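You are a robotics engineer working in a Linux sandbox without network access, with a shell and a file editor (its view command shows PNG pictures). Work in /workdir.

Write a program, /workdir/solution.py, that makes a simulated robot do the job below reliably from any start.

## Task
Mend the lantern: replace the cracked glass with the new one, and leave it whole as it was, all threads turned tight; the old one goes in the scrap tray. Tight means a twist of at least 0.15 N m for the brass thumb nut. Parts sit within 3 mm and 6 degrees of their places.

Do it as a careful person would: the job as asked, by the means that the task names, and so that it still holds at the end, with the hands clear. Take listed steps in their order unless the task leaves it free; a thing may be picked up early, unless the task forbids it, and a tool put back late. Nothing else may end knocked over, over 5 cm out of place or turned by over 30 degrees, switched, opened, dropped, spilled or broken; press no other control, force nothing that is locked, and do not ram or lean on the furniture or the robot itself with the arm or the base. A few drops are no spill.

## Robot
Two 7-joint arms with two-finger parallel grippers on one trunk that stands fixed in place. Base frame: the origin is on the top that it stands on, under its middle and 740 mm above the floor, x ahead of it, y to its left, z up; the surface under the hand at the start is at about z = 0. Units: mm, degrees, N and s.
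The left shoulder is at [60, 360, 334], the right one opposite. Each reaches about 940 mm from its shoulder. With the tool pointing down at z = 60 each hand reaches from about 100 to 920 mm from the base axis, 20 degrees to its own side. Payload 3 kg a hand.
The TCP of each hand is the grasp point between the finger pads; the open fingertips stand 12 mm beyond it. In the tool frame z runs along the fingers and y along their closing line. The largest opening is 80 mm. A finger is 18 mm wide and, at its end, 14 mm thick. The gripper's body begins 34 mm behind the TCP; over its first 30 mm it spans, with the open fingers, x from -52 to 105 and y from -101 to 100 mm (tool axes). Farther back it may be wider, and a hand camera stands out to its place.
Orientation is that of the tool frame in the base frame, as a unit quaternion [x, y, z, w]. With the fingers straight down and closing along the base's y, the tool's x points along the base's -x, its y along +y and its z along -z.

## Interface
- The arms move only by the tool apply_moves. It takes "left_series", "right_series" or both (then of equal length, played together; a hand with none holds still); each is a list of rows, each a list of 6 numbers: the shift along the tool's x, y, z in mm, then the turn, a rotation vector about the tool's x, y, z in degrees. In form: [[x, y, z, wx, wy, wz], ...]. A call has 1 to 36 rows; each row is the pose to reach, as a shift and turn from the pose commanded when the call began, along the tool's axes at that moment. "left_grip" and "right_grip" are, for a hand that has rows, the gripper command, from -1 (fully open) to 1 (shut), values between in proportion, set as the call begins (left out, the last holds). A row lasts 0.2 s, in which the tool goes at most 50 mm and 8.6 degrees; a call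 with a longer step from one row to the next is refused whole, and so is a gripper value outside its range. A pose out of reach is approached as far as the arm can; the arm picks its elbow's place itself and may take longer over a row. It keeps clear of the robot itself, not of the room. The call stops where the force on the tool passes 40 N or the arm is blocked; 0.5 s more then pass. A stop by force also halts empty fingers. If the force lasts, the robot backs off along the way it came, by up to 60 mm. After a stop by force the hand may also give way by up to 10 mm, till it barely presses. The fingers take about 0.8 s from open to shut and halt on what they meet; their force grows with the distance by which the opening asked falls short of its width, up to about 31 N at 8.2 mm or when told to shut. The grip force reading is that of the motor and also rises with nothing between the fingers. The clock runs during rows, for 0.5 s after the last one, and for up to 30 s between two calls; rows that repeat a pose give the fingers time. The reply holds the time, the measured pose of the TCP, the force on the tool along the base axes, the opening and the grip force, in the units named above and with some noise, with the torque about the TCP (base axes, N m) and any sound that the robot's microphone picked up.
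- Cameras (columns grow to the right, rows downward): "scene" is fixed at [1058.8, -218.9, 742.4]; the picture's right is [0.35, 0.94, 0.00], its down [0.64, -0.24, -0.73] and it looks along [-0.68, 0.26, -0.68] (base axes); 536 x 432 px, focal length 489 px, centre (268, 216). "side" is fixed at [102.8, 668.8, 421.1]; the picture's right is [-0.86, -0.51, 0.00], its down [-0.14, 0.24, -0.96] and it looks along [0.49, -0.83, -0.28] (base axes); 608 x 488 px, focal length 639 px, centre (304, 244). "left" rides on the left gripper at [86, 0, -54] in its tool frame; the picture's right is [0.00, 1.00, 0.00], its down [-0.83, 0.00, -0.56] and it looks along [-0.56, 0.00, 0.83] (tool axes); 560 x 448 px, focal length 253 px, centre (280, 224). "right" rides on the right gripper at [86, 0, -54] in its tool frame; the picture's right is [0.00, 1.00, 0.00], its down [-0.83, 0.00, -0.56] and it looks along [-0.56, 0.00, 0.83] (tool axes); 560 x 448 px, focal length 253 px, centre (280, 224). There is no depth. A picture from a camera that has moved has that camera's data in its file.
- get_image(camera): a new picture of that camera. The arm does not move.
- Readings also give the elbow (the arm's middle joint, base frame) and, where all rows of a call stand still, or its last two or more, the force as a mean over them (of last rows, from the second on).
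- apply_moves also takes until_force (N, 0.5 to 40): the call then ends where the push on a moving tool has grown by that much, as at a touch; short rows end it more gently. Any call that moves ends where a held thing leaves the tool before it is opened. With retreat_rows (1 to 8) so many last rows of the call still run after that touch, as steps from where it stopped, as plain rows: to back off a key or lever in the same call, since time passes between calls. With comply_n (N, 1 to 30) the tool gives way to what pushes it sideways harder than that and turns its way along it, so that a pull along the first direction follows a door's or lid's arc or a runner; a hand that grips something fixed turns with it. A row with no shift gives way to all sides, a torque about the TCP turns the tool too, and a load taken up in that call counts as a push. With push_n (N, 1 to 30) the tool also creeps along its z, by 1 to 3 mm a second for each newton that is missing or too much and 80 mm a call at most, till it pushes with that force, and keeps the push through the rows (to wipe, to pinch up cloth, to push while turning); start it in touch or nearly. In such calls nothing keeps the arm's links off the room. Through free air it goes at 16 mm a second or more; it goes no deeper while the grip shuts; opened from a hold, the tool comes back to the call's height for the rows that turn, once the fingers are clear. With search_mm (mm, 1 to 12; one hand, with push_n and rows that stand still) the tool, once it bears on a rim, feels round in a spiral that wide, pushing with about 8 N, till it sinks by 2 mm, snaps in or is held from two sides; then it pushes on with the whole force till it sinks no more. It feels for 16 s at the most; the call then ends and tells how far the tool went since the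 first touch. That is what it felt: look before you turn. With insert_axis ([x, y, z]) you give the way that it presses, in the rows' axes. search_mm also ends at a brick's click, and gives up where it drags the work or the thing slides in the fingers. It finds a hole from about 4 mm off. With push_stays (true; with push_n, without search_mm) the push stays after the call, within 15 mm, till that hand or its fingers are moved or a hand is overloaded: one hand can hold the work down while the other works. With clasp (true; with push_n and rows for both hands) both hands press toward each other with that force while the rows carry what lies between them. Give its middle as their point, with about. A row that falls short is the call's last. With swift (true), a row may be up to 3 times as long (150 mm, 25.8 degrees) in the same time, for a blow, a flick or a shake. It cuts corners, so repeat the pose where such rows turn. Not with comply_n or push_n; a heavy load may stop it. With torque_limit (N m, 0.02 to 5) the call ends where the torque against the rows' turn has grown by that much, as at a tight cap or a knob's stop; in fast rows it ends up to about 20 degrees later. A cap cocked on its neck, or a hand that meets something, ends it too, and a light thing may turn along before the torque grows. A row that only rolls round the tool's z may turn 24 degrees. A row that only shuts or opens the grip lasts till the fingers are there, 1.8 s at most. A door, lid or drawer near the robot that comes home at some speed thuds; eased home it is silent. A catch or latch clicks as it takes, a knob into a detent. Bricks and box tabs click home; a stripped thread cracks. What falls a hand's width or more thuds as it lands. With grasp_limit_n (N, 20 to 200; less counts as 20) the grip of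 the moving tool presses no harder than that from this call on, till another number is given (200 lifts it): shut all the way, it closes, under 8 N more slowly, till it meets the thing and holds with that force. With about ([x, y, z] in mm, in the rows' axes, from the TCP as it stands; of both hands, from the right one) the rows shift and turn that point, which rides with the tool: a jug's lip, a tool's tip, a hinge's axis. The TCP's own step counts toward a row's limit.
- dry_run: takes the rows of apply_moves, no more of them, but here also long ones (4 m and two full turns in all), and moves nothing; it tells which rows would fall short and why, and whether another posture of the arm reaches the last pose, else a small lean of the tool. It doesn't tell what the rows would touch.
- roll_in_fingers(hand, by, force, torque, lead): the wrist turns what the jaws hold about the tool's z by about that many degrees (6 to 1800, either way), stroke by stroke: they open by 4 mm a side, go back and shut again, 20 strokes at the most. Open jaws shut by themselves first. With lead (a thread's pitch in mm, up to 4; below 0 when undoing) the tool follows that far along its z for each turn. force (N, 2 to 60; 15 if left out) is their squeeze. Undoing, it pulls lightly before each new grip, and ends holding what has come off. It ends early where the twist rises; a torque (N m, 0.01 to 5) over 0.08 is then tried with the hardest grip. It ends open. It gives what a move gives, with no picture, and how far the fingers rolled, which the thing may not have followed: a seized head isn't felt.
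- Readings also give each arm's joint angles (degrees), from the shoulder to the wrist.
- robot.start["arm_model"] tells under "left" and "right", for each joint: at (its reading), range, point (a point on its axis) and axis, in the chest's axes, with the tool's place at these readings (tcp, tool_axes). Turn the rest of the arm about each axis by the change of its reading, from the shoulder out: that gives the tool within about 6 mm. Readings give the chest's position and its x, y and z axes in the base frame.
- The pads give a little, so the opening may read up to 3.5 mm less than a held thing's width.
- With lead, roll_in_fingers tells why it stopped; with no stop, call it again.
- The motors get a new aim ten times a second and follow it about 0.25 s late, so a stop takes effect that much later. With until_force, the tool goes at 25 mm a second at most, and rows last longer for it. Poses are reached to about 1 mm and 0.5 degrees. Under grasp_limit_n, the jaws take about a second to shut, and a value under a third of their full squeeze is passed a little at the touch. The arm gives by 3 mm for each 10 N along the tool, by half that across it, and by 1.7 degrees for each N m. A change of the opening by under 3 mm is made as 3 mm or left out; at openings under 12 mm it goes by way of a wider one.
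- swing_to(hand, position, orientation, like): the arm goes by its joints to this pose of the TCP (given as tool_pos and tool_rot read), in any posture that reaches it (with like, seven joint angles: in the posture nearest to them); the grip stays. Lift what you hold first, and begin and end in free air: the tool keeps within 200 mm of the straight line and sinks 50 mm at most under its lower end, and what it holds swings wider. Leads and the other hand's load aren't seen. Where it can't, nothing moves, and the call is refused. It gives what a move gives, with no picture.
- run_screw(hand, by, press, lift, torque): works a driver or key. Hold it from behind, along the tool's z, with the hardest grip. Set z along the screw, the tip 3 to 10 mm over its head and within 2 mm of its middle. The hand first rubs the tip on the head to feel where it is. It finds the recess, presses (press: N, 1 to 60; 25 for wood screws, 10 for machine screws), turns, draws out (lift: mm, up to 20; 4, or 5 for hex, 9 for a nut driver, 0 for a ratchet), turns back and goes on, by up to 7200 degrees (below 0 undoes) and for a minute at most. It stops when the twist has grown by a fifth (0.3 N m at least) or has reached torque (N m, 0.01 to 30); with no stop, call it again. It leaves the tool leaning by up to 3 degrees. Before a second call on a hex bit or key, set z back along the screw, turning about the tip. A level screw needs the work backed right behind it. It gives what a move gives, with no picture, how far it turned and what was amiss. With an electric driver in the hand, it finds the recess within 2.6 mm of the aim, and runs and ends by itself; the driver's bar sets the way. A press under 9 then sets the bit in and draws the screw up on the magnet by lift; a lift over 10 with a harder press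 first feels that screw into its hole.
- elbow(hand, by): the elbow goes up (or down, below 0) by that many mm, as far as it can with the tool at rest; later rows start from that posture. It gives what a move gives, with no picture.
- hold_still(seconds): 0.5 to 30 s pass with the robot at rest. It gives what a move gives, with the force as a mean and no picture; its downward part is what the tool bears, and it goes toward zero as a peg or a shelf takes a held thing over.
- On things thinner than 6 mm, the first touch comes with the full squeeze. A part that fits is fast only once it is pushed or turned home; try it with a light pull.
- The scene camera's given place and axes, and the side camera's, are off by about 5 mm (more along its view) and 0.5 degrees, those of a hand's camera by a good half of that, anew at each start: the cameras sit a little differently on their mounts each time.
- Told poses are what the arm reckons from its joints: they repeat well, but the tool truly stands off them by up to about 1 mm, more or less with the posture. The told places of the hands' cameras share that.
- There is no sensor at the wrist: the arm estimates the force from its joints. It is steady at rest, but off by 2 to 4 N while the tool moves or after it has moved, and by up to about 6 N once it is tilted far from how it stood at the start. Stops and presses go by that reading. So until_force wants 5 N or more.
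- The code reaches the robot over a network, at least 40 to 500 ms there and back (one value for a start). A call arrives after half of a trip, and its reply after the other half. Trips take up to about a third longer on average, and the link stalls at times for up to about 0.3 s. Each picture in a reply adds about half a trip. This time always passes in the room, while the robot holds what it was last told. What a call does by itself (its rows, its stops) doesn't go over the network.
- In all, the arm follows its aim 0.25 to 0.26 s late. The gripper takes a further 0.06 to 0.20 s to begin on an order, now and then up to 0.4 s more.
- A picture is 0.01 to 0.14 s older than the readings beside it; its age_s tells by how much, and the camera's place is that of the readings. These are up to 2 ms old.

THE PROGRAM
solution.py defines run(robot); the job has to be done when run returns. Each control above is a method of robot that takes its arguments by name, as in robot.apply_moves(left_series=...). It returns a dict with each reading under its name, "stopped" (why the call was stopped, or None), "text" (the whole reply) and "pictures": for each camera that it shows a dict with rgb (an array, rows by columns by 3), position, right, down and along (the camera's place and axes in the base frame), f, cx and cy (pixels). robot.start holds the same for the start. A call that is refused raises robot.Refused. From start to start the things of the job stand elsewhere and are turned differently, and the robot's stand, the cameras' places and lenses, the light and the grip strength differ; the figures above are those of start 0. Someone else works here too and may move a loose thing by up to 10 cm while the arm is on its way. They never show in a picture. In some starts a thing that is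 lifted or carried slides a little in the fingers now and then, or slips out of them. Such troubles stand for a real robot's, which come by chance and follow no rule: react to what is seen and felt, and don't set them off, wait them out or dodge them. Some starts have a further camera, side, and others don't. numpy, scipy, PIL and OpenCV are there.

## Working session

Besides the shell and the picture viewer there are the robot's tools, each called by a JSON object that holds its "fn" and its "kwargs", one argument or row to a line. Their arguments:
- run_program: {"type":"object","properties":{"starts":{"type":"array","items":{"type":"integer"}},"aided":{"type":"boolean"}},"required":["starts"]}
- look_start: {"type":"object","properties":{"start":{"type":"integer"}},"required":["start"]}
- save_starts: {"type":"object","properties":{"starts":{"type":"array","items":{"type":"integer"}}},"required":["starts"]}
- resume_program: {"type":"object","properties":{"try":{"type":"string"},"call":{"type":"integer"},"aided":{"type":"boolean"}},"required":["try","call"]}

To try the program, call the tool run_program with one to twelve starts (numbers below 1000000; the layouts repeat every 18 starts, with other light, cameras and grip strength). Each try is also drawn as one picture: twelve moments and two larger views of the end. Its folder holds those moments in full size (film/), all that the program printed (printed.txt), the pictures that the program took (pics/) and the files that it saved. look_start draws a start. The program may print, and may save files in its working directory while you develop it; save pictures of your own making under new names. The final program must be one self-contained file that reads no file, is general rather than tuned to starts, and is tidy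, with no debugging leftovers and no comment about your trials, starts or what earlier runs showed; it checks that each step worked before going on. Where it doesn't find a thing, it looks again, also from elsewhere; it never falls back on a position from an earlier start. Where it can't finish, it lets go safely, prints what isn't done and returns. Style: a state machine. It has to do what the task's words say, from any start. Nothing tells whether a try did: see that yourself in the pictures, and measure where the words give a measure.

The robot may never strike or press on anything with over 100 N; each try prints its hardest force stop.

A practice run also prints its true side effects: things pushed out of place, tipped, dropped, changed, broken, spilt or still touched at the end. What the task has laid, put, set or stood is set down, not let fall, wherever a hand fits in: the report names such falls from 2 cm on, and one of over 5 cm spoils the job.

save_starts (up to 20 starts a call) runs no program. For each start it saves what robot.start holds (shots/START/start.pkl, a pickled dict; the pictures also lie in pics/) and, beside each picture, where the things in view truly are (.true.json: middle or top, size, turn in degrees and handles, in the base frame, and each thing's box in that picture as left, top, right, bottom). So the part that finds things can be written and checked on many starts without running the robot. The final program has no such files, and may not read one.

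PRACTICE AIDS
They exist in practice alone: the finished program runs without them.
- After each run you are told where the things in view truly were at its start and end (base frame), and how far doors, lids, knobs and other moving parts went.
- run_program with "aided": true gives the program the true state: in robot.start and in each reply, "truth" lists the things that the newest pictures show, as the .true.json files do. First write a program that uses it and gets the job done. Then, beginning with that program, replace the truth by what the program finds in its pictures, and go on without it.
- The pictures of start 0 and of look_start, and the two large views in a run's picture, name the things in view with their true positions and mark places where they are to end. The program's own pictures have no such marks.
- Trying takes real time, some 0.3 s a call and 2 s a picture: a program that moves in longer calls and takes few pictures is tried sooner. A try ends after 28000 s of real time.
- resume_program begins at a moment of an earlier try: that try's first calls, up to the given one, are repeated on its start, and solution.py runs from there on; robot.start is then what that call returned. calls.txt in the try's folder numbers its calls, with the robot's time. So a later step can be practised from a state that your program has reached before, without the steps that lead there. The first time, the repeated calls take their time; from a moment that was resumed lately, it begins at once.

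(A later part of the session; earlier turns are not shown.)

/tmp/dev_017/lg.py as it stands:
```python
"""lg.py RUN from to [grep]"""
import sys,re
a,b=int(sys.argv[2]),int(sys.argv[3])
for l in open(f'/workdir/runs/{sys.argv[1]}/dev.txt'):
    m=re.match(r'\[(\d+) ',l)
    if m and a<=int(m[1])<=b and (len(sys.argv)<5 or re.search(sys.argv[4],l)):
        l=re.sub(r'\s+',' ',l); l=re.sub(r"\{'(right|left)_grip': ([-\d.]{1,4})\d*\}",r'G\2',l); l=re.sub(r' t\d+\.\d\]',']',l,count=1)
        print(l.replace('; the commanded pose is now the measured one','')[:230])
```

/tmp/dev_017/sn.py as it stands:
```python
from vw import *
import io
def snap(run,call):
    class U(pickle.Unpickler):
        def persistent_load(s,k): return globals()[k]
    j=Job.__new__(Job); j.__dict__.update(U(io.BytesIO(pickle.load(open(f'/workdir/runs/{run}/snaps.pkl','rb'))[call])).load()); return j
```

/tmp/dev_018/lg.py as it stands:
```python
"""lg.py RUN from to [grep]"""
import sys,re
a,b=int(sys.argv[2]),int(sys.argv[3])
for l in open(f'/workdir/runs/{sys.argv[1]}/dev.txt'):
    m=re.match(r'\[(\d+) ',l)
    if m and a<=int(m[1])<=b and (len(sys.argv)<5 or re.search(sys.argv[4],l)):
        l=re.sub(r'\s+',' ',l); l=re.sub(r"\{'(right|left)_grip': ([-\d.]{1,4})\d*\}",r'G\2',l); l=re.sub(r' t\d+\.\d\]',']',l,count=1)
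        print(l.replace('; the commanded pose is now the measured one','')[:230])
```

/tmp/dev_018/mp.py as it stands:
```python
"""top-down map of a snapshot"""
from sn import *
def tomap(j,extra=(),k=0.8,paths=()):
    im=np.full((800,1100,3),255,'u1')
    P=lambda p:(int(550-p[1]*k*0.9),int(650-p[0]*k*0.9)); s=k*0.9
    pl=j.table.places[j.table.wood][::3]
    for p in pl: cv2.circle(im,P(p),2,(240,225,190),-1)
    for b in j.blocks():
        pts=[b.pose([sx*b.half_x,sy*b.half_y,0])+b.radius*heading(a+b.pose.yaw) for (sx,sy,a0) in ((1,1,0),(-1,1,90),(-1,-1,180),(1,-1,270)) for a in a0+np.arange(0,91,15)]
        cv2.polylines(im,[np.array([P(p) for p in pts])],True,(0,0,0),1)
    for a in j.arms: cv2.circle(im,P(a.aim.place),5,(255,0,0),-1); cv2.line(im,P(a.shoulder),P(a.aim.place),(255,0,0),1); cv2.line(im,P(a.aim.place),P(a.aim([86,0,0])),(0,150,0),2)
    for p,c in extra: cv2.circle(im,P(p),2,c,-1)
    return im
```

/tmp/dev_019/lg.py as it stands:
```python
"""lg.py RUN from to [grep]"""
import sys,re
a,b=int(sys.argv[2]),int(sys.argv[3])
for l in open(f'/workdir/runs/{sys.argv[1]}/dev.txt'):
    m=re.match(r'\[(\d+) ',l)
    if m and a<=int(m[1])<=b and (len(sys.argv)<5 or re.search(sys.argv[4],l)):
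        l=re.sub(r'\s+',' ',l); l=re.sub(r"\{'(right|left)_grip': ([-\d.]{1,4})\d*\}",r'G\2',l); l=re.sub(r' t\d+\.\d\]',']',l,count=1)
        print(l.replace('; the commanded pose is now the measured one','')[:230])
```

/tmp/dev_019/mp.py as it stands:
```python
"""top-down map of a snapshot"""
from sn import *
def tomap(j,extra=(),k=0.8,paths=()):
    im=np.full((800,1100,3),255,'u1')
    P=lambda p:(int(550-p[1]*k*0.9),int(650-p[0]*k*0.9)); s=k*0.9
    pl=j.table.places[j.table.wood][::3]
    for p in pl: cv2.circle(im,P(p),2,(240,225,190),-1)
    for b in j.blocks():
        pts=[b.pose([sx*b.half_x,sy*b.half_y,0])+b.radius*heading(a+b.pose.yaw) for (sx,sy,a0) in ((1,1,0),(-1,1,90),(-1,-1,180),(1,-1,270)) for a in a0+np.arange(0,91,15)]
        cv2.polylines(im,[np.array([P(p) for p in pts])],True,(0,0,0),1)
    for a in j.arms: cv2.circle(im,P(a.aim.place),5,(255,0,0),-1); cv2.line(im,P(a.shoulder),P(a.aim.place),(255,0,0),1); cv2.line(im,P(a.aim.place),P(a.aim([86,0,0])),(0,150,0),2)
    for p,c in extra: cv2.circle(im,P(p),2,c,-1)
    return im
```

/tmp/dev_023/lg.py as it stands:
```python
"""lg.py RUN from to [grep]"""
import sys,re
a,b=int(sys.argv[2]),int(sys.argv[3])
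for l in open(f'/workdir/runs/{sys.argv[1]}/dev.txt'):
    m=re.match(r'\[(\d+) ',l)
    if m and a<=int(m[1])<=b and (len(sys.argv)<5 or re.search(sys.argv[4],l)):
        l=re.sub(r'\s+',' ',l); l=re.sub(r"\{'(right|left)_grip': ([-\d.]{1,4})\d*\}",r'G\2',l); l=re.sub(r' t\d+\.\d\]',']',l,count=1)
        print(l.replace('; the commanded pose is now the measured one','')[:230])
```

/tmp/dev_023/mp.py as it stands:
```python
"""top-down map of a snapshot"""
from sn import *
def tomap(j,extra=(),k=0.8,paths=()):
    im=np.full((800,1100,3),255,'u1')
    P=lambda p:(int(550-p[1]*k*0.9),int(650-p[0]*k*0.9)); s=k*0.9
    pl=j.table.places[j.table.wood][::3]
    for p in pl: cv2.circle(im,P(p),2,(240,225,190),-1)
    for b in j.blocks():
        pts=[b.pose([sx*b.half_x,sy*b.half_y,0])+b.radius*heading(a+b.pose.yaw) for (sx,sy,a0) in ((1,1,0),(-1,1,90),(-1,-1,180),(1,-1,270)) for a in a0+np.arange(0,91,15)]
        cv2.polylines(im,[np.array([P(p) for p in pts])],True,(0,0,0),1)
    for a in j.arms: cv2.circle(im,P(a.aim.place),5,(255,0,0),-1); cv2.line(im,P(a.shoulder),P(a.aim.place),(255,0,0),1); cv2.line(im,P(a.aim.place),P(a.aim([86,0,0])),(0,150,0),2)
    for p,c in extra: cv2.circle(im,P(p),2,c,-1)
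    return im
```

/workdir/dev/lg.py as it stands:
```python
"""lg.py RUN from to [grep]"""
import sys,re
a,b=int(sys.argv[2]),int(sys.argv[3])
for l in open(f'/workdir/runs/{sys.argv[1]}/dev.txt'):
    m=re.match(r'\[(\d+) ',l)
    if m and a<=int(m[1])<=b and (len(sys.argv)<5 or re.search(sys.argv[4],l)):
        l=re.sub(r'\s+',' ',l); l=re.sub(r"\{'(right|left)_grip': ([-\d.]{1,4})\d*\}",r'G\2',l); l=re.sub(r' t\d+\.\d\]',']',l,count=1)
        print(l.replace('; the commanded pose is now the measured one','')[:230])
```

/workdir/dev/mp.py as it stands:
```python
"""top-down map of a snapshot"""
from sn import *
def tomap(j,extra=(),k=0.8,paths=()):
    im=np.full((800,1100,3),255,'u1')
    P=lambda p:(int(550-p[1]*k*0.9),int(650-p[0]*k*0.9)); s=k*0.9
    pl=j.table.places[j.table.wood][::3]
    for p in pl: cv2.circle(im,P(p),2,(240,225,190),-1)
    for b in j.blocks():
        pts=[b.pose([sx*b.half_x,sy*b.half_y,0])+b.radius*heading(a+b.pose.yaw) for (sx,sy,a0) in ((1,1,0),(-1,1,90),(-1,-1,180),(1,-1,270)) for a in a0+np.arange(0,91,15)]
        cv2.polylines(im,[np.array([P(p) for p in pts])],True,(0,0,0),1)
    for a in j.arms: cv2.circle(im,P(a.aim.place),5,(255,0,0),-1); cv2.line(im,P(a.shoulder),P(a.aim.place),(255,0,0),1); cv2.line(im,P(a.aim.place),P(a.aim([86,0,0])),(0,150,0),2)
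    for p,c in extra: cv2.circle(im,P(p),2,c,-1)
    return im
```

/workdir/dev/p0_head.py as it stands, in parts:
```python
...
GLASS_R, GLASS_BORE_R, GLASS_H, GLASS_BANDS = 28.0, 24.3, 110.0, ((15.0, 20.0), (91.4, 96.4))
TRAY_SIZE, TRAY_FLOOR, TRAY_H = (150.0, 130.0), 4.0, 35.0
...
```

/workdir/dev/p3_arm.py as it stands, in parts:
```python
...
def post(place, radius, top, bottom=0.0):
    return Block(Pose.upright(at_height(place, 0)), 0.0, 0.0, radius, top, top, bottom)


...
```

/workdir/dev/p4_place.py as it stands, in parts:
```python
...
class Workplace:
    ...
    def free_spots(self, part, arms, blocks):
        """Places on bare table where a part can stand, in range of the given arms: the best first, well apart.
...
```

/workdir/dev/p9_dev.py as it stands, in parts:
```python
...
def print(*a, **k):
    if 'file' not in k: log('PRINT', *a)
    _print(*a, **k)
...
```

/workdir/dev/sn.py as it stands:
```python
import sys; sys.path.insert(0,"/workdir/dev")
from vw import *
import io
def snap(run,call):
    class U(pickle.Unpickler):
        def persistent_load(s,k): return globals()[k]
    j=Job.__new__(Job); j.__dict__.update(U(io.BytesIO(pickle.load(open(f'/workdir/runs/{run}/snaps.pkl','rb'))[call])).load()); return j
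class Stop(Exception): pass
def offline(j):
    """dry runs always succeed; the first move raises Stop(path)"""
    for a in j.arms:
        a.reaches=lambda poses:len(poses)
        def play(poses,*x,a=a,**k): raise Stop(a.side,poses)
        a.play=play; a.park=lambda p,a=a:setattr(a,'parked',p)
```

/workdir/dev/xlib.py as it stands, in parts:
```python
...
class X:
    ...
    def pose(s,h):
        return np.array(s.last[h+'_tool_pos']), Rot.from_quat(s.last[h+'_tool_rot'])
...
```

{"fn": "run_program", "kwargs": {
  "starts": [42,43,45,46,48,50,51,52,53,36,39,61]
}}

```text
start 42: the program ran to its end; ended at 1222 s after 857 calls; force stops 0; side effects: none; picture: runs/024_start42/film.png
truly, at the start (base frame, mm): glass middle [328.0, 70.0, 55.0], turned 119.0 degrees; lantern roof middle [460.0, -35.0, 161.0], turned 135.0 degrees; brass thumb nut middle [499.0, -74.0, 137.0], turned 135.0 degrees; brass thumb nut middle [421.0, 4.0, 137.0], turned 135.0 degrees; cracked glass middle [460.0, -35.0, 73.0], turned 135.0 degrees; lantern scrap top [641.0, -92.0, 4.0], turned 140.0 degrees; leaflet middle [344.0, -286.0, 133.0], turned 150.0 degrees; scrap tray middle [641.0, -92.0, 18.0], turned 140.0 degrees; lantern foot middle [460.0, -35.0, 71.0], turned 135.0 degrees
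truly, at the end (base frame, mm): glass middle [457.0, -33.0, 73.0], turned -178.0 degrees; lantern roof middle [457.0, -35.0, 161.0], turned 134.0 degrees; brass thumb nut middle [495.0, -73.0, 137.0], turned -45.0 degrees; brass thumb nut middle [418.0, 5.0, 137.0], turned -14.0 degrees; cracked glass middle [642.0, -98.0, 59.0], turned 39.0 degrees; lantern scrap top [641.0, -92.0, 4.0], turned 140.0 degrees; leaflet middle [344.0, -286.0, 133.0], turned 150.0 degrees
The lantern is mended, and the cracked glass is in the tray.

start 43: the program ran to its end; ended at 494 s after 447 calls; force stops 0; side effects: none; picture: runs/024_start43/film.png
truly, at the start (base frame, mm): glass middle [23.0, 198.0, 55.0], turned -44.0 degrees; lantern roof middle [247.0, 318.0, 161.0], turned -135.0 degrees; brass thumb nut middle [286.0, 357.0, 137.0], turned -135.0 degrees; brass thumb nut middle [209.0, 279.0, 137.0], turned -135.0 degrees; cracked glass middle [247.0, 318.0, 73.0], turned -135.0 degrees; lantern scrap top [337.0, 510.0, 4.0], turned -150.0 degrees; leaflet middle [470.0, 137.0, 133.0], turned -149.0 degrees; scrap tray middle [337.0, 510.0, 18.0], turned -150.0 degrees; lantern foot middle [247.0, 318.0, 71.0], turned -135.0 degrees
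truly, at the end (base frame, mm): glass middle [23.0, 198.0, 55.0], turned -44.0 degrees; lantern roof middle [247.0, 319.0, 161.0], turned -134.0 degrees; brass thumb nut middle [178.0, -17.0, 6.0], turned 45.0 degrees; brass thumb nut middle [209.0, 279.0, 143.0], turned -14.0 degrees; cracked glass middle [247.0, 319.0, 73.0], turned -134.0 degrees; lantern scrap top [337.0, 510.0, 4.0], turned -150.0 degrees; lantern foot middle [247.0, 319.0, 71.0], turned -133.0 degrees; leaflet middle [470.0, 137.0, 133.0], turned -149.0 degrees; scrap tray middle [337.0, 510.0, 18.0], turned -150.0 degrees
PUT_ASIDE: the right arm finds no way
PUT_ASIDE: the right arm finds no way
PUT_ASIDE: the right arm finds no way
PUT_ASIDE: the right arm finds no way
PUT_ASIDE: the right arm finds no way
PUT_ASIDE: the right arm finds no way
PUT_ASIDE: the right arm finds no way
Not done: the cracked glass is not in its place; the new glass is not in its place; the nut is not tight; the nut is not tight.

start 45: the program ran to its end; ended at 1265 s after 846 calls; force stops 0; side effects: none; picture: runs/024_start45/film.png
truly, at the start (base frame, mm): glass middle [373.0, 139.0, 55.0], turned 82.0 degrees; lantern roof middle [460.0, -106.0, 161.0], turned 135.0 degrees; brass thumb nut middle [498.0, -145.0, 137.0], turned 135.0 degrees; brass thumb nut middle [421.0, -67.0, 137.0], turned 135.0 degrees; cracked glass middle [460.0, -106.0, 73.0], turned 135.0 degrees; lantern scrap top [659.0, -253.0, 4.0], turned 120.0 degrees; leaflet middle [232.0, -231.0, 133.0], turned 135.0 degrees; scrap tray middle [659.0, -253.0, 18.0], turned 120.0 degrees; lantern foot middle [460.0, -106.0, 71.0], turned 135.0 degrees
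truly, at the end (base frame, mm): glass middle [461.0, -109.0, 73.0], turned 157.0 degrees; lantern roof middle [461.0, -110.0, 161.0], turned 135.0 degrees; brass thumb nut middle [499.0, -149.0, 137.0], turned -128.0 degrees; brass thumb nut middle [422.0, -70.0, 137.0], turned -66.0 degrees; cracked glass middle [651.0, -251.0, 59.0], turned 72.0 degrees; lantern scrap top [659.0, -253.0, 4.0], turned 120.0 degrees
The lantern is mended, and the cracked glass is in the tray.

start 46: the program ran to its end; ended at 1246 s after 878 calls; force stops 0; side effects: none; picture: runs/024_start46/film.png
truly, at the start (base frame, mm): glass middle [456.0, 156.0, 55.0], turned -150.0 degrees; lantern roof middle [460.0, -35.0, 161.0], turned 135.0 degrees; brass thumb nut middle [499.0, -74.0, 137.0], turned 135.0 degrees; brass thumb nut middle [421.0, 4.0, 137.0], turned 135.0 degrees; cracked glass middle [460.0, -35.0, 73.0], turned 135.0 degrees; lantern scrap top [617.0, -183.0, 4.0], turned 104.0 degrees; leaflet middle [250.0, -205.0, 133.0], turned 148.0 degrees; scrap tray middle [617.0, -183.0, 18.0], turned 104.0 degrees; lantern foot middle [460.0, -35.0, 71.0], turned 135.0 degrees
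truly, at the end (base frame, mm): glass middle [457.0, -42.0, 73.0], turned -70.0 degrees; lantern roof middle [459.0, -42.0, 161.0], turned 135.0 degrees; brass thumb nut middle [497.0, -81.0, 137.0], turned -3.0 degrees; brass thumb nut middle [419.0, -3.0, 137.0], turned 58.0 degrees; cracked glass middle [617.0, -197.0, 59.0], turned 78.0 degrees; lantern scrap top [617.0, -183.0, 4.0], turned 104.0 degrees; lantern foot middle [458.0, -42.0, 71.0], turned 135.0 degrees
The lantern is mended, and the cracked glass is in the tray.

start 48: the program ran to its end; ended at 1307 s after 945 calls; force stops 0; side effects: none; picture: runs/024_start48/film.png
truly, at the start (base frame, mm): glass middle [396.0, 155.0, 55.0], turned -115.0 degrees; lantern roof middle [389.0, -35.0, 161.0], turned 135.0 degrees; brass thumb nut middle [428.0, -74.0, 137.0], turned 135.0 degrees; brass thumb nut middle [350.0, 4.0, 137.0], turned 135.0 degrees; cracked glass middle [389.0, -35.0, 73.0], turned 135.0 degrees; lantern scrap top [603.0, -77.0, 4.0], turned 125.0 degrees; leaflet middle [210.0, -202.0, 133.0], turned 147.0 degrees; scrap tray middle [603.0, -77.0, 18.0], turned 125.0 degrees; lantern foot middle [389.0, -35.0, 71.0], turned 135.0 degrees
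truly, at the end (base frame, mm): glass middle [384.0, -43.0, 73.0], turned -36.0 degrees; lantern roof middle [384.0, -44.0, 161.0], turned 138.0 degrees; brass thumb nut middle [425.0, -80.0, 137.0], turned 44.0 degrees; brass thumb nut middle [343.0, -6.0, 137.0], turned -67.0 degrees; cracked glass middle [603.0, -75.0, 59.0], turned 125.0 degrees; lantern scrap top [603.0, -77.0, 4.0], turned 125.0 degrees; leaflet middle [210.0, -202.0, 133.0], turned 147.0 degrees; lantern foot middle [384.0, -43.0, 71.0], turned 138.0 degrees
The lantern is mended, and the cracked glass is in the tray.

start 50: the program ran to its end; ended at 1418 s after 912 calls; force stops 0; side effects: none; picture: runs/024_start50/film.png
truly, at the start (base frame, mm): glass middle [319.0, 72.0, 55.0], turned 102.0 degrees; lantern roof middle [389.0, -35.0, 161.0], turned 135.0 degrees; brass thumb nut middle [428.0, -74.0, 137.0], turned 135.0 degrees; brass thumb nut middle [350.0, 3.0, 137.0], turned 135.0 degrees; cracked glass middle [389.0, -35.0, 73.0], turned 135.0 degrees; lantern scrap top [635.0, -96.0, 4.0], turned 128.0 degrees; scrap tray middle [635.0, -96.0, 18.0], turned 128.0 degrees; leaflet middle [240.0, -212.0, 133.0], turned 146.0 degrees; lantern foot middle [389.0, -35.0, 71.0], turned 135.0 degrees
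truly, at the end (base frame, mm): glass middle [388.0, -30.0, 73.0], turned -177.0 degrees; lantern roof middle [389.0, -31.0, 161.0], turned 132.0 degrees; brass thumb nut middle [424.0, -73.0, 137.0], turned -76.0 degrees; brass thumb nut middle [352.0, 10.0, 137.0], turned 16.0 degrees; cracked glass middle [634.0, -99.0, 59.0], turned 27.0 degrees; lantern scrap top [635.0, -96.0, 4.0], turned 128.0 degrees; leaflet middle [240.0, -212.0, 133.0], turned 146.0 degrees; lantern foot middle [388.0, -31.0, 71.0], turned 131.0 degrees
The lantern is mended, and the cracked glass is in the tray.

start 51: the program ran to its end; ended at 1387 s after 852 calls; force stops 0; side effects: none; picture: runs/024_start51/film.png
truly, at the start (base frame, mm): glass middle [445.0, 69.0, 55.0], turned -163.0 degrees; lantern roof middle [460.0, -106.0, 161.0], turned 135.0 degrees; brass thumb nut middle [498.0, -145.0, 137.0], turned 135.0 degrees; brass thumb nut middle [421.0, -67.0, 137.0], turned 135.0 degrees; cracked glass middle [460.0, -106.0, 73.0], turned 135.0 degrees; lantern scrap top [628.0, -291.0, 4.0], turned 147.0 degrees; leaflet middle [369.0, -372.0, 133.0], turned 126.0 degrees; scrap tray middle [628.0, -291.0, 18.0], turned 147.0 degrees; lantern foot middle [460.0, -106.0, 71.0], turned 135.0 degrees
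truly, at the end (base frame, mm): glass middle [465.0, -100.0, 73.0], turned -43.0 degrees; lantern roof middle [465.0, -101.0, 161.0], turned 135.0 degrees; brass thumb nut middle [503.0, -140.0, 137.0], turned 91.0 degrees; brass thumb nut middle [426.0, -62.0, 137.0], turned -1.0 degrees; cracked glass middle [625.0, -287.0, 59.0], turned 9.0 degrees; lantern scrap top [628.0, -291.0, 4.0], turned 147.0 degrees; leaflet middle [369.0, -372.0, 133.0], turned 126.0 degrees; lantern foot middle [464.0, -101.0, 71.0], turned 134.0 degrees
The lantern is mended, and the cracked glass is in the tray.

start 52: the program ran to its end; ended at 1460 s after 885 calls; force stops 0; side effects: none; picture: runs/024_start52/film.png
truly, at the start (base frame, mm): glass middle [363.0, 68.0, 55.0], turned -171.0 degrees; lantern roof middle [460.0, -35.0, 161.0], turned 135.0 degrees; brass thumb nut middle [499.0, -74.0, 137.0], turned 135.0 degrees; brass thumb nut middle [421.0, 4.0, 137.0], turned 135.0 degrees; cracked glass middle [460.0, -35.0, 73.0], turned 135.0 degrees; lantern scrap top [611.0, -198.0, 4.0], turned 164.0 degrees; scrap tray middle [611.0, -198.0, 18.0], turned 164.0 degrees; lantern foot middle [460.0, -35.0, 71.0], turned 135.0 degrees; leaflet middle [229.0, -167.0, 133.0], turned 142.0 degrees
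truly, at the end (base frame, mm): glass middle [462.0, -33.0, 73.0], turned -106.0 degrees; lantern roof middle [461.0, -34.0, 161.0], turned -46.0 degrees; brass thumb nut middle [499.0, -73.0, 137.0], turned -94.0 degrees; brass thumb nut middle [423.0, 6.0, 137.0], turned -47.0 degrees; cracked glass middle [619.0, -199.0, 59.0], turned 78.0 degrees; lantern scrap top [611.0, -198.0, 4.0], turned 164.0 degrees; lantern foot middle [461.0, -33.0, 71.0], turned 134.0 degrees
PUT_ASIDE: the roof left the fingers
PUT_ASIDE: the right arm did not get there: out of reach
The lantern is mended, and the cracked glass is in the tray.

start 53: the program ran to its end; ended at 1290 s after 1009 calls; force stops 0; side effects: none; picture: runs/024_start53/film.png
truly, at the start (base frame, mm): glass middle [194.0, 44.0, 55.0], turned 175.0 degrees; lantern roof middle [318.0, -35.0, 161.0], turned 135.0 degrees; brass thumb nut middle [357.0, -74.0, 137.0], turned 135.0 degrees; brass thumb nut middle [279.0, 4.0, 137.0], turned 135.0 degrees; cracked glass middle [318.0, -35.0, 73.0], turned 135.0 degrees; lantern scrap top [451.0, -172.0, 4.0], turned 154.0 degrees; scrap tray middle [451.0, -172.0, 18.0], turned 154.0 degrees; leaflet middle [234.0, -270.0, 133.0], turned 136.0 degrees; lantern foot middle [318.0, -35.0, 71.0], turned 135.0 degrees
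truly, at the end (base frame, mm): glass middle [295.0, -13.0, 73.0], turned -63.0 degrees; lantern roof middle [295.0, -13.0, 161.0], turned 123.0 degrees; brass thumb nut middle [324.0, -59.0, 137.0], turned -57.0 degrees; brass thumb nut middle [264.0, 33.0, 137.0], turned 82.0 degrees; cracked glass middle [444.0, -172.0, 59.0], turned 29.0 degrees; lantern scrap top [451.0, -172.0, 4.0], turned 154.0 degrees; leaflet middle [234.0, -270.0, 133.0], turned 136.0 degrees
PUT_ASIDE: the roof left the fingers
TIGHTEN: the lantern has turned
The lantern is mended, and the cracked glass is in the tray.

start 36: the program ran to its end; ended at 1394 s after 941 calls; force stops 0; side effects: none; picture: runs/024_start36/film.png
truly, at the start (base frame, mm): glass middle [233.0, 79.0, 55.0], turned 7.0 degrees; lantern roof middle [389.0, -35.0, 161.0], turned 135.0 degrees; brass thumb nut middle [428.0, -74.0, 137.0], turned 135.0 degrees; brass thumb nut middle [350.0, 4.0, 137.0], turned 135.0 degrees; cracked glass middle [389.0, -35.0, 73.0], turned 135.0 degrees; lantern scrap top [620.0, -150.0, 4.0], turned 154.0 degrees; scrap tray middle [620.0, -150.0, 18.0], turned 154.0 degrees; lantern foot middle [389.0, -35.0, 71.0], turned 135.0 degrees
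truly, at the end (base frame, mm): glass middle [384.0, -43.0, 73.0], turned 93.0 degrees; lantern roof middle [385.0, -43.0, 161.0], turned 131.0 degrees; brass thumb nut middle [420.0, -85.0, 137.0], turned -68.0 degrees; brass thumb nut middle [347.0, -2.0, 137.0], turned -40.0 degrees; cracked glass middle [613.0, -153.0, 59.0], turned 34.0 degrees; lantern scrap top [620.0, -150.0, 4.0], turned 154.0 degrees; leaflet middle [225.0, -255.0, 133.0], turned 126.0 degrees; lantern foot middle [384.0, -44.0, 71.0], turned 131.0 degrees
The lantern is mended, and the cracked glass is in the tray.

start 39: the program ran to its end; ended at 1163 s after 808 calls; force stops 0; side effects: none; picture: runs/024_start39/film.png
truly, at the start (base frame, mm): glass middle [506.0, 138.0, 55.0], turned 4.0 degrees; lantern roof middle [495.0, -71.0, 161.0], turned 135.0 degrees; brass thumb nut middle [534.0, -110.0, 137.0], turned 135.0 degrees; brass thumb nut middle [456.0, -32.0, 137.0], turned 135.0 degrees; cracked glass middle [495.0, -71.0, 73.0], turned 135.0 degrees; lantern scrap top [712.0, -217.0, 4.0], turned 155.0 degrees; leaflet middle [279.0, -258.0, 133.0], turned 135.0 degrees; lantern foot middle [495.0, -71.0, 71.0], turned 135.0 degrees; scrap tray middle [712.0, -217.0, 18.0], turned 155.0 degrees
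truly, at the end (base frame, mm): glass middle [500.0, -68.0, 73.0], turned 97.0 degrees; lantern roof middle [500.0, -69.0, 161.0], turned 130.0 degrees; brass thumb nut middle [536.0, -111.0, 137.0], turned -127.0 degrees; brass thumb nut middle [465.0, -27.0, 137.0], turned -72.0 degrees; cracked glass middle [716.0, -222.0, 59.0], turned 38.0 degrees; lantern scrap top [712.0, -217.0, 4.0], turned 155.0 degrees; lantern foot middle [500.0, -69.0, 71.0], turned 130.0 degrees
The lantern is mended, and the cracked glass is in the tray.

start 61: the program ran to its end; ended at 610 s after 573 calls; force stops 0; side effects: none; picture: runs/024_start61/film.png
truly, at the start (base frame, mm): glass middle [23.0, 198.0, 55.0], turned -44.0 degrees; lantern roof middle [247.0, 318.0, 161.0], turned -135.0 degrees; brass thumb nut middle [286.0, 357.0, 137.0], turned -135.0 degrees; brass thumb nut middle [209.0, 279.0, 137.0], turned -135.0 degrees; cracked glass middle [247.0, 318.0, 73.0], turned -135.0 degrees; lantern scrap top [337.0, 510.0, 4.0], turned -150.0 degrees; leaflet middle [470.0, 137.0, 133.0], turned -149.0 degrees; scrap tray middle [337.0, 510.0, 18.0], turned -150.0 degrees; lantern foot middle [247.0, 318.0, 71.0], turned -135.0 degrees
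truly, at the end (base frame, mm): glass middle [23.0, 198.0, 55.0], turned -44.0 degrees; lantern roof middle [249.0, 315.0, 161.0], turned -136.0 degrees; brass thumb nut middle [179.0, -32.0, 6.0], turned 32.0 degrees; brass thumb nut middle [667.0, 15.0, 6.0], turned -84.0 degrees; cracked glass middle [248.0, 316.0, 73.0], turned -136.0 degrees; lantern scrap top [337.0, 510.0, 4.0], turned -150.0 degrees; lantern foot middle [248.0, 316.0, 71.0], turned -136.0 degrees; leaflet middle [470.0, 137.0, 133.0], turned -149.0 degrees; scrap tray middle [337.0, 510.0, 18.0], turned -150.0 degrees
PUT_ASIDE: the right arm finds no way
PUT_ASIDE: the right arm finds no way
PUT_ASIDE: the right arm finds no way
PUT_ASIDE: the right arm finds no way
PUT_ASIDE: the right arm finds no way
PUT_ASIDE: the right arm finds no way
PUT_ASIDE: the right arm finds no way
Not done: the cracked glass is not in its place; the new glass is not in its place; the roof is not in its place; the nut is not tight; the nut is not tight.
```

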